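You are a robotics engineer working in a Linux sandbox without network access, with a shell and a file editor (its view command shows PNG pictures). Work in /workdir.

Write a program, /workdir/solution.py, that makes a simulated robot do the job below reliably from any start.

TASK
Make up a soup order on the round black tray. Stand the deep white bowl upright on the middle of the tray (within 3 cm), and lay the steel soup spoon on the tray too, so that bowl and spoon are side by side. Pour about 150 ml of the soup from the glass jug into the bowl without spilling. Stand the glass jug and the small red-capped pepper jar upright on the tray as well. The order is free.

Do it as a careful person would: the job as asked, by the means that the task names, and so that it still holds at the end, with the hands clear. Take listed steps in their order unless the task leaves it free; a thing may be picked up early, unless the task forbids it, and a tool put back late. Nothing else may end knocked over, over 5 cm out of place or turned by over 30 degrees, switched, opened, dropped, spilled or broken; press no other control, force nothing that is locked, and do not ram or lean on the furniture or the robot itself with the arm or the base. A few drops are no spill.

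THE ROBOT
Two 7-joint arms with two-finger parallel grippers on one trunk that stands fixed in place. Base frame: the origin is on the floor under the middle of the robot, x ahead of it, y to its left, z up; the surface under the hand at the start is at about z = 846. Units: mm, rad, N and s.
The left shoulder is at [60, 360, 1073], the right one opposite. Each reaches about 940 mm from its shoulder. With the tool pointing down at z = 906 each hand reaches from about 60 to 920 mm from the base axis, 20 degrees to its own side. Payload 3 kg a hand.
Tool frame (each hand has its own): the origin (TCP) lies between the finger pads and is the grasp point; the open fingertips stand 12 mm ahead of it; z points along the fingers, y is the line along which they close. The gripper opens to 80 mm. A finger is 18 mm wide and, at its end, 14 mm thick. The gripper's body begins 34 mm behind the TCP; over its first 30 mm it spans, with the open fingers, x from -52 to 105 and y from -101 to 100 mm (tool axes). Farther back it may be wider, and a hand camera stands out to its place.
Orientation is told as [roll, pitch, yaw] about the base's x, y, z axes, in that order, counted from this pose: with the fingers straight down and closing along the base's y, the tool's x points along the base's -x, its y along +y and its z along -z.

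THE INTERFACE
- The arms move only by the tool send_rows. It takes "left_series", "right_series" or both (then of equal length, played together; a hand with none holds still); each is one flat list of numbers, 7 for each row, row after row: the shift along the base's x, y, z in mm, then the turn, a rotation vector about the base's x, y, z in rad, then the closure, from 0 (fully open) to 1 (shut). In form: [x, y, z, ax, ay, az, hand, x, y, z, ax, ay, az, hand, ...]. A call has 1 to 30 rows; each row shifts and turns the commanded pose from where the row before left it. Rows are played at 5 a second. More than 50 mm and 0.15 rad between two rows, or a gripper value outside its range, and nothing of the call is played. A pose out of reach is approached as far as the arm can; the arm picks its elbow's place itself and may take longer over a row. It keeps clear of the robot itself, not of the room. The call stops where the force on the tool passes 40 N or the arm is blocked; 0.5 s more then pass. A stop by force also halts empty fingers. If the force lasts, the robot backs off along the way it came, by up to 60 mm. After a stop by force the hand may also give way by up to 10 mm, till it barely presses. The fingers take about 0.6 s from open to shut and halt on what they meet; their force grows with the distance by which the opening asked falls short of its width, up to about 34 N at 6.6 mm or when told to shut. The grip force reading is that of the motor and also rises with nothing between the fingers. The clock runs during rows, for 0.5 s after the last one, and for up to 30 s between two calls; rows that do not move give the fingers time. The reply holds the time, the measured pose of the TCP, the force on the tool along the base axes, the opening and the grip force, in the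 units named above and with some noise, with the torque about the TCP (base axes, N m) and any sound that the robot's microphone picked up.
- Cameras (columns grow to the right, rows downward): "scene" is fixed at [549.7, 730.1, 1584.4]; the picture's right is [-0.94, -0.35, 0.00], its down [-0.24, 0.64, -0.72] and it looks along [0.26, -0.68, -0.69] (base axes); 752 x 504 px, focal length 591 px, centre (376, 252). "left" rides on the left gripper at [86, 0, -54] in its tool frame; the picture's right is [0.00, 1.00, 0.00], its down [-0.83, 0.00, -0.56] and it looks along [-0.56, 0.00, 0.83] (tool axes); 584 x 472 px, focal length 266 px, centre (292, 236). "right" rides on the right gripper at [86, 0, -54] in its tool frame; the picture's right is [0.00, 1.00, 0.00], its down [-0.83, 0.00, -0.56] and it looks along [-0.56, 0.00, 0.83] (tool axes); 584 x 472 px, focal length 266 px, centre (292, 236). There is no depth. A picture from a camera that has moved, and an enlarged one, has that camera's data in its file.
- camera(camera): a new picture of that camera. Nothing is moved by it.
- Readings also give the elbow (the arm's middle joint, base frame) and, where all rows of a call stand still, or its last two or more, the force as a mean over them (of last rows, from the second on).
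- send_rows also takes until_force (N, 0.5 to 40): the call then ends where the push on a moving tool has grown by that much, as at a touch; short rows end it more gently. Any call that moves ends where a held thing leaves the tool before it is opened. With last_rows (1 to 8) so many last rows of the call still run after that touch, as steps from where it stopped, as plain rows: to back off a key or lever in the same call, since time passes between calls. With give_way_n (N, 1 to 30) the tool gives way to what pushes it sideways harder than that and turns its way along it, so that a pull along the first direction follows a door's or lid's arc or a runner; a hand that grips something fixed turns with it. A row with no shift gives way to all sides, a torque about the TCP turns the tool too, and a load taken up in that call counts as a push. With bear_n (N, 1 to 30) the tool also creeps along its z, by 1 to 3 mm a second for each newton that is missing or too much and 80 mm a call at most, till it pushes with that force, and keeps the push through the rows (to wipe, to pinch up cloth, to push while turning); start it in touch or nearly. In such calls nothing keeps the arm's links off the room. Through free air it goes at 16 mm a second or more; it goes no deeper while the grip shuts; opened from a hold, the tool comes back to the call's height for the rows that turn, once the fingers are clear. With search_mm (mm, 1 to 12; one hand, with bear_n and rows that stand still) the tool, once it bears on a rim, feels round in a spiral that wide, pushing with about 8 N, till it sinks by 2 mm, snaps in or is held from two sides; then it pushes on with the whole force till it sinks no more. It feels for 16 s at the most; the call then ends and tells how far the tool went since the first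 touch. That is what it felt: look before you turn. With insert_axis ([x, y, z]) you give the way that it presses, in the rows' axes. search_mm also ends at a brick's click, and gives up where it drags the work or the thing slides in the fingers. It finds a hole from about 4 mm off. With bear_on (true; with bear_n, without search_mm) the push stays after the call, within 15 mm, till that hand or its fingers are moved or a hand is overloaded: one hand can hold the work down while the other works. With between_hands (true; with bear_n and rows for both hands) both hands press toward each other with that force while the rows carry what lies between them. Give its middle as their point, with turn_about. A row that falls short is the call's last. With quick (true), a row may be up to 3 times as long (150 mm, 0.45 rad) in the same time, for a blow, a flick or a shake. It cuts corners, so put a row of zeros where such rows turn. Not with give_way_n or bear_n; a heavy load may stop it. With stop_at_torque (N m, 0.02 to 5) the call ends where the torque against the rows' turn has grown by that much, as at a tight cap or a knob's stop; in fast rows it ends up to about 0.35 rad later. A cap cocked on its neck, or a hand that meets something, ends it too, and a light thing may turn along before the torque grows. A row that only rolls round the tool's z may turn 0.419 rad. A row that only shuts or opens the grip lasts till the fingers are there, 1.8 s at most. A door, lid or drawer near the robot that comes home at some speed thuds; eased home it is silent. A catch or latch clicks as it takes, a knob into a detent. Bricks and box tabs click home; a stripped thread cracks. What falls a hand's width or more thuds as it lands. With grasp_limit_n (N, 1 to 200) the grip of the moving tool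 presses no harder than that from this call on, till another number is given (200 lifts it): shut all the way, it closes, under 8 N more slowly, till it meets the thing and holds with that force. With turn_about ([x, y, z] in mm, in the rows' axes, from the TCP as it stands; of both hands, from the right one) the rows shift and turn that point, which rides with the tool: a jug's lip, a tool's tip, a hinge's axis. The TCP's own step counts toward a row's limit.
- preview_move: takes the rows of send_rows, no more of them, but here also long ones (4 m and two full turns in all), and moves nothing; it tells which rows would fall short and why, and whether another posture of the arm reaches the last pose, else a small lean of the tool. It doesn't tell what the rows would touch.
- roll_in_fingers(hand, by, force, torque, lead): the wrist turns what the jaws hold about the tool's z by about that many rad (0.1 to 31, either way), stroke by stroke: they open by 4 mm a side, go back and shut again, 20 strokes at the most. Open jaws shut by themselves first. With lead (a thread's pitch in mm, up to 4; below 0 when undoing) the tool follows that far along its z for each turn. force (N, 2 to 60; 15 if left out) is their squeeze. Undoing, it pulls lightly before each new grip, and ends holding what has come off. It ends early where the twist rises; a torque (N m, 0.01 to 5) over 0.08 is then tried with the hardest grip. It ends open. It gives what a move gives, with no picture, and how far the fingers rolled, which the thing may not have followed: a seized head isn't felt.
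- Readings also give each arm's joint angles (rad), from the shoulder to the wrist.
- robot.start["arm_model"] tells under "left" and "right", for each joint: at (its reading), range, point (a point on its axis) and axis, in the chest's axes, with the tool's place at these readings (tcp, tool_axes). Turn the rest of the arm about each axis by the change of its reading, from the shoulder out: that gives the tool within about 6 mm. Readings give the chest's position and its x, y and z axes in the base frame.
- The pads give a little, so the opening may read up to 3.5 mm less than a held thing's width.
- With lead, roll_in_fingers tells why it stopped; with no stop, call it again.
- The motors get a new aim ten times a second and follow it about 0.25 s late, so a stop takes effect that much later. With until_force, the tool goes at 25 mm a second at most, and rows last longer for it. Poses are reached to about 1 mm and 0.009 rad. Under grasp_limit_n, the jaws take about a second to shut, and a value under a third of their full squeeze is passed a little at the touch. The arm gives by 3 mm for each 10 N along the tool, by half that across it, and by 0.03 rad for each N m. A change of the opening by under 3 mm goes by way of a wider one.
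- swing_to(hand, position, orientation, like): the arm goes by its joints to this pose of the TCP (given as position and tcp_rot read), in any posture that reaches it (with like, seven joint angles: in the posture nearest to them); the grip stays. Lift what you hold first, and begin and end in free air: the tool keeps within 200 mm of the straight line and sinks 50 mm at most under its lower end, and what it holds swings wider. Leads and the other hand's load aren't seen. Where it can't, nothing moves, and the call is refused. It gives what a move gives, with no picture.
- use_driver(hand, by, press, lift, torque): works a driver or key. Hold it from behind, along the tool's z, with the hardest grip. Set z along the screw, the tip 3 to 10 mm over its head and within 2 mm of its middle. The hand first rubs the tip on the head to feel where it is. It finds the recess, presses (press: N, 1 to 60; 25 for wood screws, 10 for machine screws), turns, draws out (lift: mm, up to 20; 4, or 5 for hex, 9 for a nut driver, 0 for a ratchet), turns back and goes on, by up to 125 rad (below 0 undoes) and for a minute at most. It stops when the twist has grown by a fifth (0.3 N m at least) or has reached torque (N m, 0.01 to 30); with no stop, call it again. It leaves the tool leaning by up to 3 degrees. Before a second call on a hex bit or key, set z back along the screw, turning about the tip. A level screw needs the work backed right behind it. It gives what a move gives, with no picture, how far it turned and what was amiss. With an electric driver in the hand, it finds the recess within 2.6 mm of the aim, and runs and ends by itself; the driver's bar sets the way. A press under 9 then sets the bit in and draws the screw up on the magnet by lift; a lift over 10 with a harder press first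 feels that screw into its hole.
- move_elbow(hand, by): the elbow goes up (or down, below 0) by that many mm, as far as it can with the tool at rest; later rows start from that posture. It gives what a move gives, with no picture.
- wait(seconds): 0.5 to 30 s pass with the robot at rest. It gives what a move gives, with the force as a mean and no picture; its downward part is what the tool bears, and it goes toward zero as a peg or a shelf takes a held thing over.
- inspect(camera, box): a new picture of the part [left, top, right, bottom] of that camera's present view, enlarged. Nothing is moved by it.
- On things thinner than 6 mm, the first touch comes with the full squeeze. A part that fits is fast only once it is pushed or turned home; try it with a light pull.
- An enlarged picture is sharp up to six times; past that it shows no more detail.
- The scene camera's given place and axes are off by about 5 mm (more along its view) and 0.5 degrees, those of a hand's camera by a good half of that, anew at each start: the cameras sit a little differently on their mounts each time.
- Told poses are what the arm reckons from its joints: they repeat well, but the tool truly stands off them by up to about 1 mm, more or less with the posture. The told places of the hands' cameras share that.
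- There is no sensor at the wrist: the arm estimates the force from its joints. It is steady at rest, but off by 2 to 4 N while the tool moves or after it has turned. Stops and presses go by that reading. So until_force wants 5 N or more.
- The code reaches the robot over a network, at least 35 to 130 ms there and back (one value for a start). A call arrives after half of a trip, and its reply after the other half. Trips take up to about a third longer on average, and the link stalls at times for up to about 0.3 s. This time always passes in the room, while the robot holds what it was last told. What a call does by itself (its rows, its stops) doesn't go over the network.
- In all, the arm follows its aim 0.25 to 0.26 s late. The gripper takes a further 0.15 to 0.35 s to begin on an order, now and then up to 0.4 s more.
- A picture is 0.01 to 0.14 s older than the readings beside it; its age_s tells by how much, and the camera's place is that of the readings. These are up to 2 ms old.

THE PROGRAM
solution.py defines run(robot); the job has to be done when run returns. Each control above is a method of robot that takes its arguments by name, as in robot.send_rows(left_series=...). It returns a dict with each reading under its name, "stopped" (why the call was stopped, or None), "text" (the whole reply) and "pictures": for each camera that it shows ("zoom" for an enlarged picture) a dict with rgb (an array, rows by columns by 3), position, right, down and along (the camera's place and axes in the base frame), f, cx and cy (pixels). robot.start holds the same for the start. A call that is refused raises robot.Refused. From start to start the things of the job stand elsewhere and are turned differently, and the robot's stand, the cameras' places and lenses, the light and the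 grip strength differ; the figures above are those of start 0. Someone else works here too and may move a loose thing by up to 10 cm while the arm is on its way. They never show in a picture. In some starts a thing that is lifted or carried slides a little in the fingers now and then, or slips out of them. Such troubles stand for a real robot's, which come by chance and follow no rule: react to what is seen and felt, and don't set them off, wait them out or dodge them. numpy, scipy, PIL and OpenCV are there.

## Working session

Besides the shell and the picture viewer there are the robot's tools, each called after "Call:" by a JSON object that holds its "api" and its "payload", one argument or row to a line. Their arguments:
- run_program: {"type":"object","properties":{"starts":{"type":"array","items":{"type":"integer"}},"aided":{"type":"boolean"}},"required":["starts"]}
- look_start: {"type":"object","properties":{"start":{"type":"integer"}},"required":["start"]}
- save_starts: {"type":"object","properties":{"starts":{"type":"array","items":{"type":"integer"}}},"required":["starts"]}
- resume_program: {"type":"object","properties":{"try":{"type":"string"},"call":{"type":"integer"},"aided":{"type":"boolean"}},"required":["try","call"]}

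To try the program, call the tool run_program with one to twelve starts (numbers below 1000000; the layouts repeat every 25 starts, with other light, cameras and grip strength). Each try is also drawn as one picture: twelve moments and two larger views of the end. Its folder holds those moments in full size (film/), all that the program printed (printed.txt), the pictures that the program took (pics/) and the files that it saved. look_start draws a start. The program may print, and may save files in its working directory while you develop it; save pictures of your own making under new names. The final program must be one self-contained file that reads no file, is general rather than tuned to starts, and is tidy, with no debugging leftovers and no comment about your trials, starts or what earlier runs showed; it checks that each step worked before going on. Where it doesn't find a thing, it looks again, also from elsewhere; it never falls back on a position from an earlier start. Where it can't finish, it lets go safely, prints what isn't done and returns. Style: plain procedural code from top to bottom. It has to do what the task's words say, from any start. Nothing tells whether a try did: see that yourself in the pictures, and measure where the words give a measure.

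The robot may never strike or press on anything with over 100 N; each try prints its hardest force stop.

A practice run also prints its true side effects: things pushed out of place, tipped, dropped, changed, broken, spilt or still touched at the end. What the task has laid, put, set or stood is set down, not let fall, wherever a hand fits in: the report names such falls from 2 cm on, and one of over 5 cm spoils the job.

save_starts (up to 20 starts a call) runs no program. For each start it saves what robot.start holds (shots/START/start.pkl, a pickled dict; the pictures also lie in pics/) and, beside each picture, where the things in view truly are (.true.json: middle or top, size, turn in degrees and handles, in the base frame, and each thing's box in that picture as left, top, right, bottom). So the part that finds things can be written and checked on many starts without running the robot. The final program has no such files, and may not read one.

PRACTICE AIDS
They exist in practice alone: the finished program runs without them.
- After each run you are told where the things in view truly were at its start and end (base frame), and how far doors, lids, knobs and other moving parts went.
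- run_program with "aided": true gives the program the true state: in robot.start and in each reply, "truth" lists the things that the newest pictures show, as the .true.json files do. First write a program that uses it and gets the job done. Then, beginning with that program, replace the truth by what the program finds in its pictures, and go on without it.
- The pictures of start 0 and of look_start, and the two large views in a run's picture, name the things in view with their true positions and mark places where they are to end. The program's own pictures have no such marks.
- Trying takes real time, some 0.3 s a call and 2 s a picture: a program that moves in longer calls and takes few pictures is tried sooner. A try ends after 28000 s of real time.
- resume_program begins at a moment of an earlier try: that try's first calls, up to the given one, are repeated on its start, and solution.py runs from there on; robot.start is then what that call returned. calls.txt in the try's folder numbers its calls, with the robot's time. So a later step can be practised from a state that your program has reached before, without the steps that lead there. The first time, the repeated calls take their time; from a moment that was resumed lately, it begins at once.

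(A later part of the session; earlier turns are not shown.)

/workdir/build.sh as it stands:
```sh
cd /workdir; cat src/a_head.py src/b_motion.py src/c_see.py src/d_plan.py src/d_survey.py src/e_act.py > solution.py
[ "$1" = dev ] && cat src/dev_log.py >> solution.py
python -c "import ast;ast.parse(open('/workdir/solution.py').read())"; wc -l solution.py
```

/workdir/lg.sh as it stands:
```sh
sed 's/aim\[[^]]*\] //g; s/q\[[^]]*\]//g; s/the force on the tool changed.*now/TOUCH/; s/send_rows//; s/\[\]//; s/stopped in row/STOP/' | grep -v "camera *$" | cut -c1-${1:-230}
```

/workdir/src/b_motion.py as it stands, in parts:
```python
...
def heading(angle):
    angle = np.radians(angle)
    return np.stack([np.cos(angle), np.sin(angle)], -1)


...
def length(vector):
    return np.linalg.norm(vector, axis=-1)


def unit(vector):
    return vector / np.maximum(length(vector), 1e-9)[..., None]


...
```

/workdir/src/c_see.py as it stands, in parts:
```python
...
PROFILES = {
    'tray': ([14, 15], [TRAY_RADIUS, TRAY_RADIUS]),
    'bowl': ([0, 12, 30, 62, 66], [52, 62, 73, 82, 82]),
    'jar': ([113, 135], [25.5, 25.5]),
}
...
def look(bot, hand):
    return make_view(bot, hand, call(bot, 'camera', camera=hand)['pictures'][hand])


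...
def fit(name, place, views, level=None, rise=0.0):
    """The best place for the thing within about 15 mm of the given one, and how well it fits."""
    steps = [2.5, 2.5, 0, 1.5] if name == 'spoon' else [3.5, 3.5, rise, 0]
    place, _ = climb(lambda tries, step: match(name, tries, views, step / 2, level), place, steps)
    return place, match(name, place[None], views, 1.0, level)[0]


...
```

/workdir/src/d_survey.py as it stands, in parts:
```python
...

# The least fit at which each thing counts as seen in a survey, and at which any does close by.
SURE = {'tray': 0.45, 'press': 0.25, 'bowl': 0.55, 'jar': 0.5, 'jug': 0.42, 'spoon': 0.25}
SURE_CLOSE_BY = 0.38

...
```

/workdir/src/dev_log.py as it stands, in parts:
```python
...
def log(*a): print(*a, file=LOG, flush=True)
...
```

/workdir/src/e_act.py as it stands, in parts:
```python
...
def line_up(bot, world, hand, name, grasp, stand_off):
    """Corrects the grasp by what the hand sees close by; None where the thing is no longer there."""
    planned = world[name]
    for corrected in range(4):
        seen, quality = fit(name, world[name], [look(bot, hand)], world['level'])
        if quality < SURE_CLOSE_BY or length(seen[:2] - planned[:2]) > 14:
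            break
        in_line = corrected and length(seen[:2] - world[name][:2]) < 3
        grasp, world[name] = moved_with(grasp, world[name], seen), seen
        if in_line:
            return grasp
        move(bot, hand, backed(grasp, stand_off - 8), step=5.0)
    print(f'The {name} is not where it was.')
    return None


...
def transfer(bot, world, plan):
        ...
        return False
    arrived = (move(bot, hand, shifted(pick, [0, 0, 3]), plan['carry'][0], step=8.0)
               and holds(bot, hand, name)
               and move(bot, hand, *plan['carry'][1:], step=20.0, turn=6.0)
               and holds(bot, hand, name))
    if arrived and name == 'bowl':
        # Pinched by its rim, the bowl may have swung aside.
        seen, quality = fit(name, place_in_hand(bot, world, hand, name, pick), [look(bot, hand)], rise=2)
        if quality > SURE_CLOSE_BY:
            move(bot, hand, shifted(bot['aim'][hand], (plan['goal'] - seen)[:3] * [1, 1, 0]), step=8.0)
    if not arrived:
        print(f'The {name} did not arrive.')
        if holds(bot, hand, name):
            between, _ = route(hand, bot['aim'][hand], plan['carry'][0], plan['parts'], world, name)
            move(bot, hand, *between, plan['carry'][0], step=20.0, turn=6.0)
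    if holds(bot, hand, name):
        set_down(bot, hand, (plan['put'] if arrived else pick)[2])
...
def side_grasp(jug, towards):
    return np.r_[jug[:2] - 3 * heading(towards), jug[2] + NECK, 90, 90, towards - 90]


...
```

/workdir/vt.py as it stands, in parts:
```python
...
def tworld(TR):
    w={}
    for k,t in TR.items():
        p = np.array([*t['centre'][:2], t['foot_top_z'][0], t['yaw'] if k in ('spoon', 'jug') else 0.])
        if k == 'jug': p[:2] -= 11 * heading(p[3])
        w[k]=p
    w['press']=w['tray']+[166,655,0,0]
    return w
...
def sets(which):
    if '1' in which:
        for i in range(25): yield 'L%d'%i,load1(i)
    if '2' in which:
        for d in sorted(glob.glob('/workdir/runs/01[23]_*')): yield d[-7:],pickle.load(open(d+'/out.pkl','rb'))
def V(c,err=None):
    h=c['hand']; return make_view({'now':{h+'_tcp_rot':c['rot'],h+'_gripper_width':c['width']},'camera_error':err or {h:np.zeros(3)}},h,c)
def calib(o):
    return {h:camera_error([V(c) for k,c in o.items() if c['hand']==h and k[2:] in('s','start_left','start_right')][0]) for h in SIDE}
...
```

Call:
{"api": "run_program", "payload": {
  "starts": [75,96],
  "aided": true
}}

```text
start 75: the program ran to its end; ended at 369 s after 182 calls; force stops 0; side effects: spice tipped; picture: runs/014_start75/film.png
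truly, at the start (base frame, mm): deep bowl middle [855.0, 104.0, 883.0], turned -90.0 degrees; round serving tray middle [670.0, -155.0, 859.0], turned -90.0 degrees; soup spoon middle [633.0, 184.0, 858.0], turned 40.0 degrees; small glass jug middle [608.0, 338.0, 924.0], turned -112.0 degrees; spice jar middle [977.0, 251.0, 917.0], turned -20.0 degrees; sandwich press switch middle [699.0, 390.0, 878.0], turned to -7.0 degrees (shut -7.0, open 7.0); sandwich press plate middle [813.0, 500.0, 943.0], turned to -0.0 degrees (shut 0.0, open 100.0); oblong plate middle [971.0, -150.0, 1053.0], turned -89.0 degrees; oblong plate middle [973.0, -147.0, 1042.0], turned -89.0 degrees; oblong plate middle [973.0, -150.0, 1032.0], turned -89.0 degrees; oblong plate middle [973.0, -147.0, 1021.0], turned -91.0 degrees; oblong plate middle [970.0, -149.0, 1010.0], turned -91.0 degrees; oblong plate middle [974.0, -147.0, 1000.0], turned -91.0 degrees; oblong plate middle [973.0, -148.0, 989.0], turned -91.0 degrees; oblong plate middle [973.0, -148.0, 979.0], turned -91.0 degrees; oblong plate middle [973.0, -149.0, 968.0], turned -90.0 degrees
truly, at the end (base frame, mm): deep bowl middle [680.0, -161.0, 891.0], turned -97.0 degrees; round serving tray middle [670.0, -155.0, 859.0], turned -90.0 degrees; soup spoon middle [677.0, -277.0, 866.0], turned 0.0 degrees; small glass jug middle [569.0, -76.0, 932.0], turned 57.0 degrees; spice jar middle [907.0, 116.0, 880.0], turned -5.0 degrees; sandwich press switch middle [699.0, 390.0, 878.0], turned to -7.0 degrees (shut -7.0, open 7.0); dishwasher power button middle [519.0, -746.0, 818.0], slid to -0.0 (shut 0.0, open 4.0); dishwasher start button middle [519.0, -786.0, 818.0], slid to -0.0 (shut 0.0, open 4.0); sandwich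 press plate middle [813.0, 500.0, 943.0], turned to -0.0 degrees (shut 0.0, open 100.0)
truly, parts that move: sandwich press switch turns from -7 (shut) to 7 (open) degrees: -7 at the start, -7 to -7 on the way, -7 at the end; sandwich press plate turns from 0 (shut) to 100 (open) degrees: -0 at the start, -0 to -0 on the way, -0 at the end; fridge counter cutlery drawer slides from 0 (shut) to 344 (open) mm: 0 at the start, 0 to 0 on the way, 0 at the end; fridge counter right door turns from 0 (shut) to 105 (open) degrees: 0 at the start, 0 to 0 on the way, 0 at the end; toaster browning dial turns from 0 (shut) to 250 (open) degrees: 100 at the start, 100 to 100 on the way, 100 at the end; fridge counter defrost button slides from 0 (shut) to 4 (open) mm: -0 at the start, -0 to -0 on the way, -0 at the end; fridge counter power button slides from 0 (shut) to 4 (open) mm: -0 at the start, -0 to -0 on the way, -0 at the end; dishwasher power button slides from 0 (shut) to 4 (open) mm: -0 at the start, -0 to -0 on the way, -0 at the end
The jar is not where it was.
The jar did not arrive.
Poured: 155 ml.
Not done: the jar was not found.

start 96: the program ran to its end; ended at 359 s after 176 calls; force stops 0; side effects: none; picture: runs/014_start96/film.png
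truly, at the start (base frame, mm): deep bowl middle [805.0, -246.0, 883.0], turned -90.0 degrees; round serving tray middle [620.0, -505.0, 859.0], turned -90.0 degrees; soup spoon middle [584.0, -228.0, 858.0], turned 172.0 degrees; small glass jug middle [547.0, -48.0, 924.0], turned -108.0 degrees; spice jar middle [956.0, -162.0, 917.0], turned 130.0 degrees; sandwich press switch middle [649.0, 40.0, 878.0], turned to -7.0 degrees (shut -7.0, open 7.0); sandwich press plate middle [763.0, 150.0, 943.0], turned to -0.0 degrees (shut 0.0, open 100.0); sandwich press middle [786.0, 150.0, 884.0], turned -90.0 degrees
truly, at the end (base frame, mm): deep bowl middle [631.0, -509.0, 891.0], turned -97.0 degrees; round serving tray middle [620.0, -505.0, 859.0], turned -90.0 degrees; soup spoon middle [620.0, -626.0, 866.0], turned -180.0 degrees; small glass jug middle [528.0, -434.0, 932.0], turned 15.0 degrees; spice jar middle [690.0, -394.0, 925.0], turned 41.0 degrees; toaster browning dial middle [622.0, 520.0, 888.0], turned to 100.0 degrees (shut 0.0, open 250.0); toaster lever middle [745.0, 550.0, 973.0], slid to -0.0 (shut 0.0, open 76.0); microwave time dial middle [593.0, 831.0, 1007.0], turned to 0.0 degrees (shut 0.0, open 330.0); toaster middle [762.0, 550.0, 945.0], turned -90.0 degrees
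truly, parts that move: sandwich press switch turns from -7 (shut) to 7 (open) degrees: -7 at the start, -7 to -7 on the way, -7 at the end; sandwich press plate turns from 0 (shut) to 100 (open) degrees: -0 at the start, -0 to -0 on the way, -0 at the end; wall power strip switch turns from -12 (shut) to 12 (open) degrees: 12 at the start, 12 to 12 on the way, 12 at the end; fridge counter cutlery drawer slides from 0 (shut) to 344 (open) mm: 0 at the start, 0 to 0 on the way, 0 at the end; toaster browning dial turns from 0 (shut) to 250 (open) degrees: 100 at the start, 100 to 100 on the way, 100 at the end; fridge counter defrost button slides from 0 (shut) to 4 (open) mm: -0 at the start, -0 to -0 on the way, -0 at the end; fridge counter power button slides from 0 (shut) to 4 (open) mm: -0 at the start, -0 to -0 on the way, -0 at the end; toaster lever slides from 0 (shut) to 76 (open) mm: -0 at the start, -0 to -0 on the way, -0 at the end
The jug did not arrive.
Poured: 151 ml.
The order is made up.
```

```bash
cd /workdir && sed -i 's/s\/q\\\[/s\/M\\[[^]]*\\]\/\/g; s\/q\\[/' lg.sh; cat lg.sh; grep -v "# find " runs/014_start75/log.txt | sh lg.sh 200 | head -150
```

```text
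sed 's/aim\[[^]]*\] //g; s/M\[[^]]*\]//g; s/q\[[^]]*\]//g; s/the force on the tool changed.*now/TOUCH/; s/send_rows//; s/\[\]//; s/stopped in row/STOP/' | grep -v "camera *$" | cut -c1-${1:-230}
# camera_error [ 1.2 -1.  -2.4]
# camera_error [-1.7 -2.3  4. ]
1.7  l [629.2, 226.0, 1159.7] w79.9 F[-0.5, -0.8, -1.0]   r [629.7, -214.3, 1160.3] w79.9 F[0.7, 1.9, -0.5]     
4.8  l [629.9, 445.1, 1159.8] w79.9 F[-1.2, -0.8, 0.1]   r [628.4, 5.7, 1160.5] w79.9 F[1.4, 0.8, -1.4]     
# find_spoon [630.1 181.9 850.   38.6] q0.38 err[-2.9 -2.1  0.  -1.4]
14.3  l [418.7, 521.4, 1160.2] w79.9 F[0.1, -0.9, -0.1]   r [421.8, -519.0, 1159.1] w79.9 F[-0.3, 0.0, -1.2]     
16.6  l [653.2, 468.5, 1100.3] w79.9 F[0.0, -0.6, -0.6]     
16.6 inspect   
18.6  l [652.4, 348.9, 1100.5] w79.9 F[-0.2, -1.6, 0.4]     
18.6 inspect   
21.3  l [652.3, 229.2, 1099.2] w79.9 F[-0.4, -1.2, -1.5]     
21.3 inspect   
# fit find_handle jug [612.1 349.5 850.    0. ] d[-0.5  0.9  0.   0. ] q0.67 err[  0.    1.4   0.  112. ]
25.8  l [421.4, 518.3, 1160.6] w79.9 F[-0.2, -0.7, 0.6]     
# find_handle True [ 612.1  349.5  850.  -110. ] err[0.  1.4 0.  2. ]
# next_transfer ['spoon', 'bowl', 'jug', 'jar'] spoon right c15 [618.4 172.5 865.    0.    0.   38.6] [ 669.2 -277.6  858.     0. ]
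31.3  r [618.4, 173.1, 915.7] w38.2 F[0.9, 0.3, -0.2]     
# fit line_up spoon [628.9 179.8 850.   39.6] d[-1.2 -2.1  0.   1. ] q0.60 err[-4.1 -4.2  0.  -0.4]
33.5  r [616.2, 168.7, 906.5] w38.2 F[0.8, 1.1, -0.2]     
# fit line_up spoon [628.  179.1 850.   39.4] d[-0.9 -0.6  0.  -0.1] q0.66 err[-5.  -4.9  0.  -0.6]
36.3  r [616.0, 169.6, 864.0] w38.2 F[0.4, -0.5, 0.2]     
37.7  r [616.1, 169.5, 863.9] w9.4 F[-0.2, 0.1, -0.1]     
39.8  r [618.5, 172.8, 901.1] w9.4 F[0.1, -1.0, -0.8]      spoon[636.0, 187.0, 896.0] y39.0 t0 f887.0
45.4  r [653.2, -278.5, 900.9] w9.4 F[-1.1, 0.7, -1.1]      spoon[675.0, -278.0, 895.0] y0.0 t0 f887.0
49.2  r [654.2, -276.8, 871.6] w9.4 F[1.3, -0.9, 0.7]   STOP 15 (right hand): TOUCH    spoon[677.0, -277.0, 866.0] y0.0 t0 f858.0
50.4  r [654.2, -276.8, 871.6] w38.2 F[1.2, -1.2, 0.6]     
52.2  r [654.6, -276.8, 922.1] w38.2 F[1.4, -0.5, 0.1]     
55.7  r [420.0, -520.4, 1159.7] w38.2 F[1.4, -0.3, -0.7]     
59.1  l [626.8, 226.5, 1160.7] w79.9 F[0.1, -0.6, -1.0]   r [628.7, -215.2, 1160.5] w79.9 F[0.9, 0.4, 0.0]     
62.2  l [630.9, 443.7, 1159.6] w79.9 F[-0.9, 0.0, 0.0]   r [629.5, 4.4, 1160.0] w79.9 F[0.2, -0.9, 0.7]     
# find_spoon [ 671.5 -277.1  858.    -0.2] q0.66 err[-5.5 -0.1  0.  -0.2]
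70.2  l [419.5, 521.7, 1159.7] w79.9 F[-0.3, -1.2, -0.6]   r [421.3, -518.0, 1159.9] w79.9 F[0.5, 0.5, 0.0]     
# next_transfer ['bowl', 'jug', 'jar'] bowl left c6 [835.1 171.  898.  -20.    0.   15. ] [ 677.2 -160.9  858.     0. ]
74.4  l [829.7, 186.6, 945.1] w47.9 F[-1.4, 0.0, 0.0]     
# fit line_up bowl [854.2 105.6 850.    0. ] d[0.7 3.2 0.  0. ] q0.78 err[-0.8  1.6  0.   0. ]
75.8  l [832.9, 189.5, 937.4] w47.9 F[-0.7, -1.0, 0.8]     
# fit line_up bowl [853.7 105.6 850.    0. ] d[-0.5  0.   0.   0. ] q0.81 err[-1.3  1.6  0.   0. ]
78.6  l [834.7, 173.0, 898.1] w47.9 F[0.1, -0.4, -1.0]     
80.0  l [835.0, 173.2, 899.8] w4.3 F[2.6, -0.4, 1.7]      bowl[849.0, 105.0, 884.0] y-96.0 t1 f848.0
82.2  l [834.7, 185.2, 939.7] w4.3 F[0.6, -0.6, -5.4]      bowl[847.0, 117.0, 923.0] y-97.0 t2 f885.0
86.9  l [659.0, -92.5, 941.4] w4.3 F[0.4, -0.5, -4.9]      bowl[672.0, -161.0, 925.0] y-97.0 t2 f888.0
# fit transfer bowl [ 669.9 -160.1  893.2    0. ] d[-7.4  0.9 -0.8  0. ] q0.66 err[-2.1 -0.1  5.2  0. ]
88.2  l [666.4, -92.9, 942.6] w4.3 F[-1.0, -0.1, -4.4]      bowl[679.0, -161.0, 926.0] y-97.0 t2 f889.0
92.5  l [666.8, -92.6, 907.5] w4.3 F[0.0, -0.7, -2.0]   STOP 19 (left hand): TOUCH l   bowl[679.0, -161.0, 892.0] y-97.0 t1 f857.0
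94.0  l [666.9, -93.0, 906.8] w48.2 F[1.1, -0.2, 0.4]     
96.0  l [662.3, -75.8, 954.1] w48.2 F[1.8, -0.6, 0.2]     
101.5  l [421.3, 519.7, 1160.2] w48.2 F[0.5, -0.7, -1.0]     
104.8  l [628.8, 224.6, 1159.5] w79.9 F[1.6, -0.6, -1.0]   r [628.0, -215.9, 1160.6] w79.9 F[0.6, 0.0, 0.5]     
108.0  l [628.2, 445.7, 1160.6] w79.9 F[1.0, -1.1, -0.8]   r [629.5, 4.7, 1159.7] w79.9 F[0.4, 0.2, -0.2]     
# find_spoon [ 670.6 -278.3  858.     0.2] q0.56 err[-6.4 -1.3  0.   0.2]
116.1  l [420.5, 519.8, 1160.0] w79.9 F[1.2, 0.8, 0.4]   r [421.6, -518.3, 1159.4] w79.9 F[1.1, -0.3, -0.2]     
# next_transfer ['jug', 'jar'] jug left c23 [612.5 348.9 978.    0.    0.   70. ] [560.6 -87.1 858.   58.6]
120.1  l [612.7, 349.1, 1028.1] w79.9 F[0.7, -0.6, 0.0]     
# fit line_up jug [ 612.5  349.7  850.  -110. ] d[0.  0.9 0.  0. ] q0.61 err[0.4 1.5 0.  2. ]
121.4  l [612.4, 350.4, 1020.2] w79.9 F[1.5, -0.2, -0.6]     
# fit line_up jug [ 612.5  349.7  850.  -110. ] d[0. 0. 0. 0.] q0.60 err[0.4 1.5 0.  2. ]
124.2  l [612.5, 348.8, 977.3] w79.9 F[-0.5, 0.5, 1.4]     
126.1  l [612.2, 348.9, 977.3] w64.8 F[-1.2, 0.5, 1.9]     
128.2  l [612.9, 335.2, 1010.3] w64.8 F[0.3, 0.2, -6.0]      jug[609.0, 325.0, 957.0] y-112.0 t0 f883.0
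132.2  l [558.4, 175.3, 1009.4] w64.8 F[-1.2, 0.3, -5.9]      jug[548.0, 180.0, 956.0] y155.0 t0 f882.0
136.2  l [560.9, -86.9, 1010.0] w64.8 F[0.5, -0.1, -5.2]      jug[567.0, -77.0, 957.0] y57.0 t0 f882.0
139.6  l [561.0, -87.3, 985.5] w64.8 F[-0.7, -0.7, -4.8]   STOP 14 (left hand): TOUCH l   jug[567.0, -77.0, 932.0] y57.0 t0 f858.0
140.8  l [561.1, -87.4, 985.7] w79.6 F[-0.6, 0.4, 0.3]     
142.7  l [560.8, -86.8, 1034.9] w79.6 F[-0.4, 0.9, -0.6]     
147.4  l [419.1, 520.2, 1160.4] w79.6 F[-1.3, -1.5, 0.4]     
150.8  l [628.9, 224.4, 1159.5] w79.6 F[-0.4, 0.6, 0.3]   r [627.3, -215.9, 1160.4] w79.9 F[0.9, 0.7, 0.1]     
153.8  l [629.0, 444.3, 1160.1] w79.6 F[-0.7, 0.3, -0.5]   r [630.0, 4.6, 1160.5] w79.9 F[-0.6, -0.6, -0.2]     
# find_spoon [ 672.6 -278.4  858.     0.4] q0.56 err[-4.4 -1.4  0.   0.4]
163.1  l [420.2, 521.6, 1159.3] w79.6 F[-1.3, -0.9, 0.0]   r [420.7, -518.0, 1159.3] w79.9 F[0.3, -0.4, 0.3]     
166.0  r [599.5, -206.7, 1100.7] w79.9 F[-0.1, -0.6, -0.3]     
166.0 inspect   
168.1  r [600.3, -88.6, 1099.8] w79.9 F[-0.1, -0.7, 0.5]     
168.1 inspect   
170.1  r [600.3, 33.3, 1099.1] w79.9 F[1.6, -1.0, 0.1]     
170.1 inspect   
# fit find_handle jug [560.7 -87.1 858.    0. ] d[0.5 0.  0.  0. ] q0.65 err[ -0.3  -0.9   0.  -57. ]
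174.7  r [419.4, -520.2, 1161.0] w79.9 F[0.4, 0.4, 0.6]     
# find_handle True [560.7 -87.1 858.   56. ] err[-0.3 -0.9  0.  -1. ]
# next_transfer ['jar'] jar left c33 [975.5 249.7 974.    0.  -50.  -15. ] [696.3 -29.4 858.    0. ]
180.9  l [937.5, 259.0, 1005.3] w79.6 F[-1.9, 0.2, 0.7]     
# fit line_up jar [988.5 247.6 850.    0. ] d[13.  -2.1  0.   0. ] q0.62 err[11.5 -3.4  0.   0. ]
182.7  l [957.4, 255.5, 1000.8] w79.6 F[-1.9, 0.7, 0.3]     
# fit line_up jar [983.9 249.6 850.    0. ] d[-4.5  1.9  0.   0. ] q0.24 err[ 6.9 -1.4  0.   0. ]
188.0  l [419.4, 520.3, 1160.3] w79.6 F[-1.0, -0.7, 2.4]     
191.5  l [630.0, 226.4, 1160.1] w79.6 F[-0.8, -1.0, 0.2]   r [629.0, -215.7, 1160.2] w79.9 F[0.9, -0.5, -0.4]     
194.5  l [629.8, 443.8, 1160.5] w79.6 F[-1.0, -1.7, 0.1]   r [629.5, 5.9, 1160.4] w79.9 F[0.7, 0.0, 0.1]     
# find_spoon [ 671.9 -277.4  858.    -0.6] q0.56 err[-5.1 -0.4  0.  -0.6]
203.6  l [419.9, 521.5, 1159.7] w79.6 F[-0.7, -0.9, 1.7]   r [420.6, -519.0, 1159.7] w79.9 F[1.6, -0.5, -0.3]     
# next_transfer ['jar'] jar left c42 [975.6 249.7 974.    0.  -50.    0. ] [695.9 -29.4 858.    0. ]
209.2  l [937.2, 250.2, 1005.3] w79.6 F[-1.2, 1.1, 0.0]     
# fit line_up jar [988.6 250.6 850.    0. ] d[13.   0.9  0.   0. ] q0.67 err[11.6 -0.4  0.   0. ]
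211.8  l [956.9, 250.0, 1001.6] w79.6 F[-1.7, 0.9, 1.6]     
# fit line_up jar [987.5 252.4 850.    0. ] d[-1.   1.8  0.   0. ] q0.43 err[10.5  1.4  0.   0. ]
214.7  l [986.6, 252.9, 973.0] w79.6 F[-0.4, -0.2, -0.9]     
216.6  l [986.6, 252.1, 973.4] w49.7 F[0.6, -1.7, -1.4]     
218.6  l [961.9, 250.1, 1005.1] w49.7 F[0.9, 1.0, -2.7]      jar[952.0, 250.0, 949.0] y-20.0 t0 f882.0
221.8  l [895.1, 131.4, 1006.5] w0.0 F[0.8, 0.5, 0.3]   STOP 13 (left hand): the held thing left the tool; the commanded pose is now the measured one   jar[907.0, 116.0, 880.0] y-5.0 t90 f838.0
223.5  l [895.4, 130.7, 1006.9] w79.9 F[0.9, -0.7, -0.4]     
225.3  l [875.7, 164.6, 1038.5] w79.9 F[0.3, 0.2, -1.2]     
230.0  l [420.3, 520.1, 1160.1] w79.9 F[0.3, -1.8, -1.1]     
232.0 swing_to l [420.4, 519.5, 1160.4] w79.9 F[-0.3, -2.2, -0.8]     
235.7  l [558.9, 325.6, 1160.2] w79.9 F[0.6, -2.3, -1.9]   r [559.0, -115.9, 1160.6] w79.9 F[0.0, -0.8, 0.5]     
238.8  l [559.5, 544.3, 1159.4] w79.9 F[0.0, -0.7, -0.9]   r [559.5, 61.1, 1159.3] w79.9 F[0.9, -0.8, 0.8]     
# find_spoon [ 671.7 -279.6  858.   359.9] q0.40 err[-5.3 -2.6  0.  -0.1]
247.0  l [670.5, 154.9, 1160.3] w79.9 F[0.6, -2.2, -1.6]   r [670.4, -287.4, 1160.3] w79.9 F[0.1, -1.6, 2.7]     
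250.2  l [671.7, 370.1, 1159.0] w79.9 F[0.4, -1.4, -1.4]   r [672.2, -69.4, 1160.1] w79.9 F[-0.2, -0.9, 0.3]     
253.0  l [631.2, 221.3, 1160.3] w79.9 F[0.8, -0.6, -1.6]   r [630.6, -218.3, 1159.2] w79.9 F[0.3, 0.3, 0.7]     
255.3  l [631.1, 441.3, 1160.4] w79.9 F[-0.3, -1.8, -0.8]   r [631.5, 1.3, 1160.9] w79.9 F[0.4, -1.3, -0.2]     
260.9  l [420.4, 521.3, 1160.6] w79.9 F[0.6, -0.8, -1.1]   r [420.0, -520.6, 1159.3] w79.9 F[0.9, -0.7, -0.3]     
# next_transfer  None
265.5  l [539.5, 41.1, 999.2] w79.9 F[0.2, -0.4, -1.1]     
265.5 inspect   
# surface_level 64.25 254ml q0.89
270.4  l [420.0, 521.4, 1160.3] w79.9 F[0.3, -1.2, -2.1]     
274.5 swing_to r [523.2, -149.8, 1118.7] w79.9 F[0.4, 0.6, 0.9]     
276.7  r [521.8, -149.8, 969.4] w79.9 F[-0.8, 2.2, 1.9]     
# fit line_up jug [563.  -85.2 858.   56. ] d[2.6 2.3 0.  0. ] q0.85 err[ 2.  1.  0. -1.]
278.3  r [529.6, -140.8, 968.2] w79.9 F[-0.3, 0.8, 0.9]     
# fit line_up jug [563.  -85.5 858.   56. ] d[ 0.  -0.3  0.   0. ] q0.83 err[ 2.   0.7  0.  -1. ]
281.9  r [560.4, -88.6, 969.5] w79.9 F[0.6, -0.3, -0.2]     
284.4  r [560.7, -88.5, 969.6] w62.6 F[0.5, -0.6, -0.6]     
288.2  r [621.1, -130.7, 1052.5] w62.6 F[0.7, 1.1, -6.1]      jug[616.0, -112.0, 1018.0] y57.0 t23 f932.0
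291.8  r [620.2, -129.9, 1038.6] w62.6 F[1.0, -0.5, -4.7]      jug[598.0, -101.0, 1022.0] y58.0 t65 f951.0
297.8  r [621.4, -132.2, 1038.7] w62.6 F[0.6, -1.1, -4.9]      jug[598.0, -102.0, 1027.0] y58.0 t73 f964.0
303.7  r [625.1, -134.2, 1039.2] w62.6 F[0.1, -1.3, -4.0]      jug[600.0, -104.0, 1034.0] y58.0 t82 f980.0
308.3 wait   
312.5  r [618.1, -128.8, 1047.9] w62.3 F[1.1, -0.3, -4.0]      jug[606.0, -105.0, 1018.0] y57.0 t38 f933.0
316.8  r [561.2, -88.0, 994.5] w62.3 F[0.3, 0.3, -3.3]      jug[568.0, -77.0, 957.0] y57.0 t0 f883.0
320.2  r [561.6, -87.5, 969.6] w62.3 F[0.8, -0.1, -1.2]   STOP 14 (right hand): TOUCH    jug[569.0, -76.0, 932.0] y56.0 t0 f858.0
321.6  r [561.6, -87.5, 969.6] w79.9 F[0.4, -0.2, -0.4]     
323.8  r [525.1, -147.3, 969.7] w79.9 F[0.1, 0.5, -0.6]     
325.9  r [521.7, -149.8, 1118.4] w79.9 F[1.4, -0.4, -0.7]     
329.6 swing_to r [420.2, -520.6, 1160.1] w79.9 F[0.0, -1.5, -1.4]     
# pour True tilt 82.2
333.4  l [561.1, 321.6, 1159.8] w79.9 F[1.2, -1.4, -2.0]   r [560.5, -119.0, 1160.1] w79.9 F[-0.4, -1.6, -0.7]     
335.8  l [561.1, 542.1, 1160.0] w79.9 F[0.8, -1.0, -2.0]   r [561.1, 60.4, 1159.3] w79.9 F[-0.1, -1.2, -0.9]     
# find_spoon [ 670.1 -280.2  858.   359.5] q0.41 err[-6.9 -3.2  0.  -0.5]
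343.1  l [671.1, 151.4, 1160.3] w79.9 F[0.5, -1.4, -1.7]   r [671.3, -287.3, 1161.4] w79.9 F[-1.0, -1.1, -0.1]     
346.4  l [671.1, 369.4, 1159.9] w79.9 F[0.6, -0.5, -0.9]   r [671.3, -68.8, 1159.3] w79.9 F[0.9, -1.1, -0.5]     
350.0  l [630.8, 224.6, 1159.6] w79.9 F[1.3, -1.5, -1.6]   r [630.3, -216.1, 1159.2] w79.9 F[0.1, -1.7, -0.8]     
353.1  l [631.8, 439.8, 1160.9] w79.9 F[1.6, -0.8, -1.6]   r [631.8, 0.1, 1161.2] w79.9 F[0.1, -0.5, -0.8]     
358.7  l [419.8, 522.5, 1159.8] w79.9 F[0.0, -1.9, -1.8]   r [418.4, -519.5, 1159.4] w79.9 F[0.1, -1.4, -0.8]     
# next_transfer  None
363.4  l [541.6, 43.3, 999.4] w79.9 F[-0.2, 0.4, -2.2]     
363.4 inspect   
# surface_level 30.0 99ml q0.88
369.1  l [419.3, 517.5, 1160.5] w79.9 F[0.8, -1.0, -0.9]     
```

View /workdir/runs/014_start75/film.png

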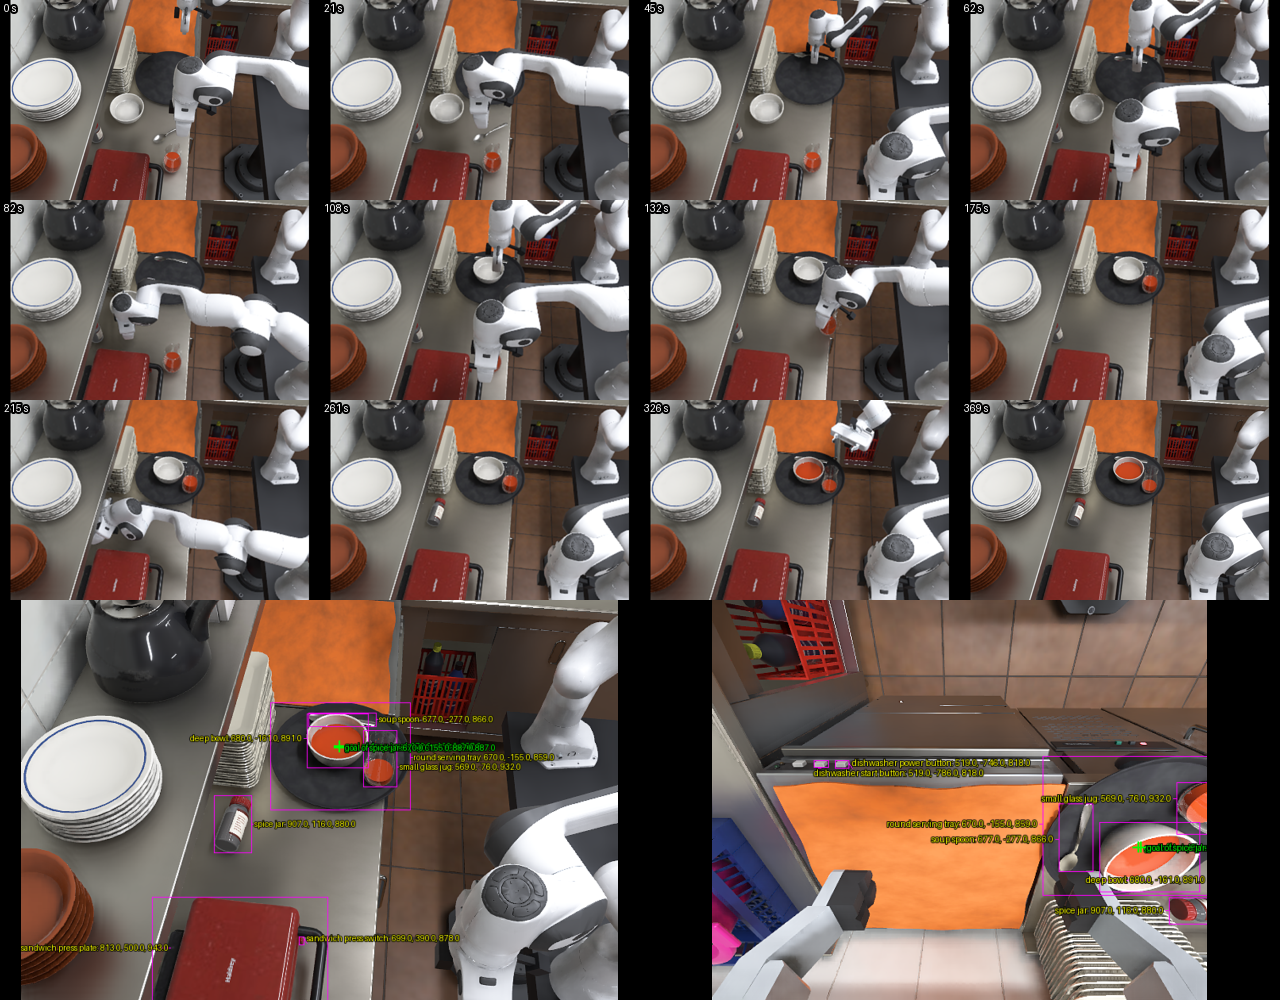

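```bash
cd /workdir && grep -h -B3 -A2 "left the tool" runs/01[234]_*/log.txt | sh lg.sh 220 | sed 's/the commanded pose is now the measured one//'; ls runs/014_start75/pics | wc -l; grep -n "camera" runs/014_start75/calls.txt | sed -n 28,42p
```

```text
182.8  l [914.9, 245.6, 979.2] w80.1 F[-1.3, 1.2, 4.9]    
184.7  l [914.8, 244.9, 979.0] w50.1 F[-0.5, 1.1, 5.0]    
186.4  l [901.2, 241.7, 1001.9] w50.1 F[1.2, -0.7, -1.4]     jar[902.0, 238.0, 940.0] y-97.0 t2 f872.0
189.6  l [808.2, 58.7, 1006.1] w0.0 F[-0.6, -0.2, -0.3]  STOP 13 (left hand): the held thing left the tool;    jar[851.0, 130.0, 918.0] y-114.0 t0 f850.0
191.0  l [809.0, 60.4, 1005.4] w79.8 F[0.3, -0.3, -0.3]    
193.5  l [800.9, 95.5, 1038.8] w79.8 F[-1.1, -2.2, -1.7]    
--
214.7  l [986.6, 252.9, 973.0] w79.6 F[-0.4, -0.2, -0.9]     
216.6  l [986.6, 252.1, 973.4] w49.7 F[0.6, -1.7, -1.4]     
218.6  l [961.9, 250.1, 1005.1] w49.7 F[0.9, 1.0, -2.7]      jar[952.0, 250.0, 949.0] y-20.0 t0 f882.0
221.8  l [895.1, 131.4, 1006.5] w0.0 F[0.8, 0.5, 0.3]   STOP 13 (left hand): the held thing left the tool;    jar[907.0, 116.0, 880.0] y-5.0 t90 f838.0
223.5  l [895.4, 130.7, 1006.9] w79.9 F[0.9, -0.7, -0.4]     
225.3  l [875.7, 164.6, 1038.5] w79.9 F[0.3, 0.2, -1.2]     
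--
116.0  r [552.7, -37.0, 978.1] w80.1 F[-1.5, -0.4, 0.1]     
117.7  r [552.3, -36.8, 978.2] w61.2 F[-1.7, -0.3, -0.5]     
119.5  r [551.1, -33.5, 1008.9] w61.2 F[-0.9, -0.1, -9.2]      jug[547.0, -44.0, 955.0] y-108.0 t0 f880.0
122.0  r [519.0, -164.0, 1010.8] w0.0 F[-1.5, -1.2, -4.0]   STOP 10 (right hand): the held thing left the tool;    jug[539.0, -103.0, 924.0] y-86.0 t0 f850.0
123.4  r [519.9, -162.8, 1010.6] w80.1 F[-1.2, -1.3, -4.1]     
125.2  r [518.3, -164.1, 1060.8] w80.1 F[0.1, -0.6, -2.6]     
152
85:85 168.2 s camera
88:88 170.2 s camera
93:93 181.1 s camera
95:95 182.8 s camera
98:98 191.6 s camera
99:99 191.8 s camera
101:101 194.7 s camera
102:102 194.8 s camera
106:106 209.4 s camera
108:108 211.9 s camera
118:118 235.9 s camera
119:119 236.0 s camera
121:121 238.9 s camera
122:122 239.1 s camera
124:124 247.2 s camera
```

```bash
cd /workdir && ls runs/014_start75/pics | grep png | sed -n 36,50p | tr '\n' ' '; grep -h -B6 -A3 "w0.0" $(grep -l "spoon did not" runs/01[23]_*/printed.txt | sed 's/printed/log/') | sh lg.sh 200 | head -20; python - <<'E'
import re,glob
# slide: TCP z minus foot z while held
for f in sorted(glob.glob('/workdir/runs/01[234]_*/log.txt')):
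    out=[];last=None
    for l in open(f):
        m=re.search(r'send_rows [lr] \[([^\]]*)\].* w([\d.]+) F.* (spoon|bowl|jug|jar)\[([^\]]*)\] y\S+ t(\d+) f([\d.]+)',l)
        if m and float(m[6])>865 and int(m[5])<20:
            t=eval(m[1]);c=eval(m[4])
            if m[3]!=last: out.append('|'+m[3]); last=m[3]
            out.append('%.0f/%.0f/%s'%(t[2]-c[2],((t[0]-c[0])**2+(t[1]-c[1])**2)**.5,m[5]))
    print(f[-15:-8],*out[:40])
E
```

```text
109_zoom.png 111_right.png 112_zoom.png 117_left.png 119_left.png 123_left.png 124_right.png 126_left.png 127_right.png 132_left.png 134_left.png 146_left.png 147_right.png 149_left.png 150_right.png PLAN spoon right 13 [665.  60. 865.   0.   0.  36.] [ 670. -378.  858.    0.]
11.8  r [665.6, 60.5, 914.1] w38.2 F[1.0, -0.3, 1.4]    
14.7  r [664.7, 59.4, 865.3] w38.2 F[-1.1, 0.2, 0.0]    
15.9  r [664.7, 59.4, 865.5] w7.0 F[-1.0, 0.6, 0.9]    
17.7  r [665.1, 59.8, 901.4] w0.0 F[-0.4, 0.3, -2.2]     spoon[656.0, 52.0, 859.0] y37.0 t1 f850.0
18.9  r [665.1, 59.9, 901.3] w37.9 F[-0.4, 0.2, -1.9]    
20.4  r [664.8, 60.2, 950.4] w37.9 F[-1.7, 0.2, -0.1]    
start50 |spoon 7/16/0 7/16/0 |bowl 17/70/3 17/70/2 |jug 54/10/0 54/11/0 54/10/1 |jar 57/2/1 56/1/0 |jug 36/11/0
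start51 |jug 54/10/0 54/10/1 |spoon 11/15/1 11/14/0 |bowl 15/74/1 12/74/3 10/74/4 |jar 56/1/1 56/1/0 |jug 40/13/3
start71 |spoon 8/1/1 7/0/1 |bowl 18/69/2 16/69/1 |jar 56/2/0 56/1/0 56/1/0 56/0/0 58/1/1 58/1/1 57/1/1 57/0/0 57/0/0 57/1/0 57/1/1 56/1/1 57/2/1 57/1/1 56/1/0 56/0/0
start52 |spoon 9/1/0 8/1/0 |bowl 16/69/3 16/69/2 |jug 54/11/1 54/11/1 |jar 55/1/1 55/1/1 |jug 37/13/0
start55 |spoon 7/0/0 7/0/1 |bowl 18/70/2 16/71/1 |jug 53/10/0 54/11/1 |jar 56/0/0 57/1/1 |jug 36/13/0
start56 |spoon 11/12/0 11/13/1 |bowl 17/69/3 16/69/1 |jug 54/11/1 54/10/0 |jar 56/1/1 55/0/0 |jug 37/15/1
start58 |spoon 10/15/0 10/15/0 10/16/0 |bowl 18/70/3 16/70/2 |jug 53/11/1 54/10/0 |jar 56/1/0 56/1/1 |jug 37/14/0
start60 |spoon 7/2/1 6/2/1 |bowl 18/70/4 16/71/3 |jug 55/12/1 55/13/0 |jar 56/0/1 56/1/1 |jug 38/13/0
start62 |spoon 11/29/0 14/30/5 |bowl 16/70/3 16/70/2 |jar 56/1/0 56/1/0 |jug 55/11/1 55/10/0 37/13/1
start64 |spoon 7/1/1 |bowl 18/69/2 17/70/1 |jug 53/11/1 53/10/0 53/11/1 |jar 57/0/1 56/1/0 |jug 40/13/1
start65 |spoon 9/0/0 8/1/1 8/0/0 |bowl 17/70/3 16/70/2 |jug 53/10/1 53/11/1 |jar 56/1/0 57/1/0 |jug 36/13/0
start68 |spoon 7/1/1 8/0/1 |bowl 17/70/2 16/70/1 |jug 54/11/0 54/10/0 |jar 56/1/1 56/1/0 |jug 36/14/0
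start69 |spoon 6/2/1 7/0/2 |bowl 20/72/4 19/72/3 |jug 54/11/0 54/11/0 |jar 62/4/2 56/1/0 57/1/0 |jug 37/14/0
start72 |spoon 7/0/0 7/1/0 |bowl 17/70/3 17/69/2 |jug 55/11/1 55/11/0 |jar 57/1/0 56/1/0 |jug 37/13/0
start74 |spoon 6/0/0 6/0/1 |bowl 18/70/2 17/70/1 |jug 54/11/1 54/10/0 55/11/0 |jar 56/0/0 56/0/0 |jug 37/13/0
start75 |spoon 5/23/0 6/22/0 |bowl 17/69/2 16/70/2 17/69/2 |jug 53/11/0 53/11/0 53/12/0 |jar 56/10/0 |jug 38/13/0
start96 |spoon 6/2/0 6/2/0 |bowl 18/70/2 17/70/1 17/70/2 |jug 54/11/0 53/12/1 53/12/1 |jar 56/2/1 57/1/0 57/2/0 |jug 38/10/0
```

```bash
cd /workdir && python -c "
import cv2,numpy as np
a=[cv2.imread('runs/014_start75/pics/%d_left.png'%i) for i in (117,119)]
cv2.imwrite('v/a.png',np.hstack(a))"
```

```text
(no output)
```

View /workdir/v/a.png

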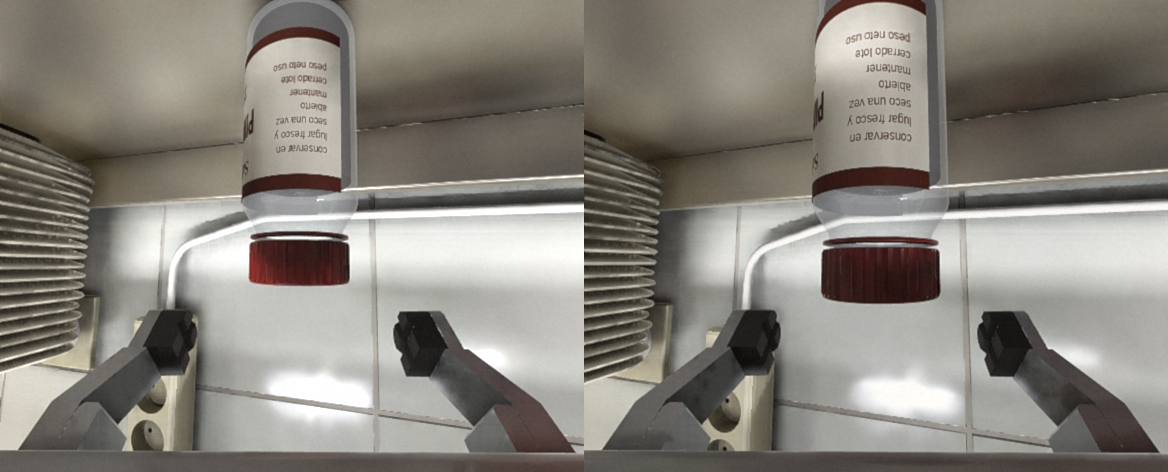

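```bash
cd /workdir && cat > t14.py <<'E'
from vt import *
D=[]
for nm,o in sets('2'):
    e=calib(o)
    for k,c in o.items():
        if k[2:]=='jar':
            v=V(c,e); t=tworld(c['truth'])['jar']
            if length(t[:2]-v['tcp'][:2])<70: D.append((v,t,np.degrees(np.arcsin(unit(v['eye']-t[:3]-[0,0,124])[2]))))
D.sort(key=lambda d:d[2]); print(np.array([d[2] for d in D]).astype(int))
for lo,hi,r in ((113,135,25.5),(116,135,25.5),(117,135,25.5),(116,134,25.5),(116,134,25),(116,135,25),(116,135,26),(112,135,25.5)):
    PROFILES['jar']=([lo,hi],[r,r]); R=[]
    for v,t,a in D:
        p,q=fit('jar',t+[2,2,0,0],[v]); R.append([(p-t)[:2]@unit(t[:2]-v['eye'][:2]),q*100])
    print(lo,hi,r,'\n',np.round(np.array(R).T).astype(int))
E
python t14.py
```

```text
[ 0 14 29 30 30 30 30 30 50 50 50 50 50 50 50 50 51 51 68 68 69 78 78 85]
113 135 25.5 
 [[ 9  0 -1 -1 -3 -1  1 -1  0  0  0 -1  0  1  1  1  1 -2  0  0  0  0  0  0]
 [49 56 89 85 87 71 88 89 90 90 88 90 89 88 89 88 87 87 87 86 86 87 87 84]]
116 135 25.5 
 [[ 6 -6 -3 -3 -6 -3 -2 -4 -1 -1 -1 -1 -1  0  0  0  0 -3  0  0  0  0  0  0]
 [71 43 88 84 86 68 86 88 90 90 88 90 90 88 88 88 88 88 88 86 86 87 87 84]]
117 135 25.5 
 [[ 6 -1 -4 -4 -7 -4 -3 -4 -1 -2 -1 -2 -1  0  0  0  0 -3  0  0  0  0  0  0]
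 [51 43 86 83 84 66 84 86 90 90 87 90 90 87 88 88 87 88 88 86 86 87 87 84]]
116 134 25.5 
 [[ 1 -6 -3 -2 -5 -3 -2 -3 -1 -1  0 -1  0  1  1  1  1 -3  0  0  0  0  0  0]
 [76 39 86 84 86 63 81 87 90 90 87 90 89 86 88 87 87 88 88 86 87 87 87 84]]
116 134 25 
 [[-1 -7 -4 -3 -6 -4 -3 -4 -1  0  1 -1  0  0  0  2  2 -3  0  0  0 -1  0  0]
 [77 41 84 84 85 59 75 85 89 87 77 89 86 75 81 77 77 87 87 86 86 87 87 85]]
116 135 25 
 [[ 5 -7 -4 -3 -6 -4 -3 -4 -1 -1 -1 -2 -1  0  0  0  0 -3  0 -1  0 -1  0  0]
 [72 46 88 85 87 68 85 88 90 90 87 90 89 86 88 87 87 88 88 86 86 87 87 85]]
116 135 26 
 [[ 6  2 -3 -2 -6 -3 -2 -3  0 -1 -1 -1 -1  1  0  1  1 -3  0  0  0  0  0  1]
 [70 41 82 82 73 67 86 82 90 90 87 89 90 88 88 88 88 87 87 85 84 85 85 62]]
112 135 25.5 
 [[20  1 -1  0 -3  0  1 -1  0  0  0  0  0  1  1  1  1 -2  0  0  0  0  0  0]
 [50 58 89 84 86 71 89 89 90 90 88 90 89 88 89 88 87 87 87 86 86 87 86 84]]
```

```bash
cd /workdir && python - <<'E'
s=open('src/c_see.py').read()
s=s.replace("'jar': ([113, 135], [25.5, 25.5])","'jar': ([116, 134.5], [25.5, 25.5])")
open('src/c_see.py','w').write(s)
s=open('src/d_survey.py').read()
s=s.replace("in a survey, and at which any does close by.","in a survey, and from close by.")
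s=s.replace("SURE_CLOSE_BY = 0.38","SURE_CLOSE_BY = {'bowl': 0.42, 'jar': 0.3, 'jug': 0.4, 'spoon': 0.38, 'surface': 0.4}")
s=s.replace("quality > SURE_CLOSE_BY","quality > SURE_CLOSE_BY['surface']")
open('src/d_survey.py','w').write(s)
s=open('src/e_act.py').read()
s=s.replace('''        seen, quality = fit(name, world[name], [look(bot, hand)], world['level'])
        if quality < SURE_CLOSE_BY or length(seen[:2] - planned[:2]) > 14:
            break
''','''        view = look(bot, hand)
        seen, quality = fit(name, world[name], [view], world['level'])
        if quality < SURE_CLOSE_BY[name] or length(seen[:2] - planned[:2]) > 15:
            break
        # The more level the view, the less it tells of the distance.
        sight = unit(grasp[:3] - view['eye'])[:2]
        seen[:2] -= sight * (sight @ (seen - planned)[:2])
''')
s=s.replace("if quality > SURE_CLOSE_BY:","if quality > SURE_CLOSE_BY[name]:")
s=s.replace("jug[:2] - 3 * heading(towards)","jug[:2] - 2 * heading(towards)")
open('src/e_act.py','w').write(s)
E
sh build.sh dev
cat > rep.py <<'E'
import sys,glob,re,numpy as np
for d in sorted(glob.glob('/workdir/runs/%s_*'%sys.argv[1]),key=lambda d:int(d.split('start')[-1])):
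    L=open(d+'/log.txt').read(); q={}
    for m in re.finditer(r'# (find (\w+)|find_(spoon)|fit line_up (\w+)) .* q(-?[\d.]+)',L):
        k=m[2] or m[3] or 'c'+m[4]; q[k]=min(q.get(k,9),float(m[5]))
    steps=re.findall(r"# next_transfer \[.*?\] (\w+) (\w)\w+ c(\d+)",L)
    print(d.split('start')[-1],' '.join(a+b.upper()+c for a,b,c in steps),'|',' '.join('%s%d'%(k,v*100) for k,v in q.items()),'|',re.findall(r'(\d+)ml',L),[x[:40] for x in re.findall(r'# (\w+ FAILED.*)',L)],re.findall(r"\['(.*?(?:sound|heard).*?)'\]",L))
E
```

```text
1120 solution.py
```

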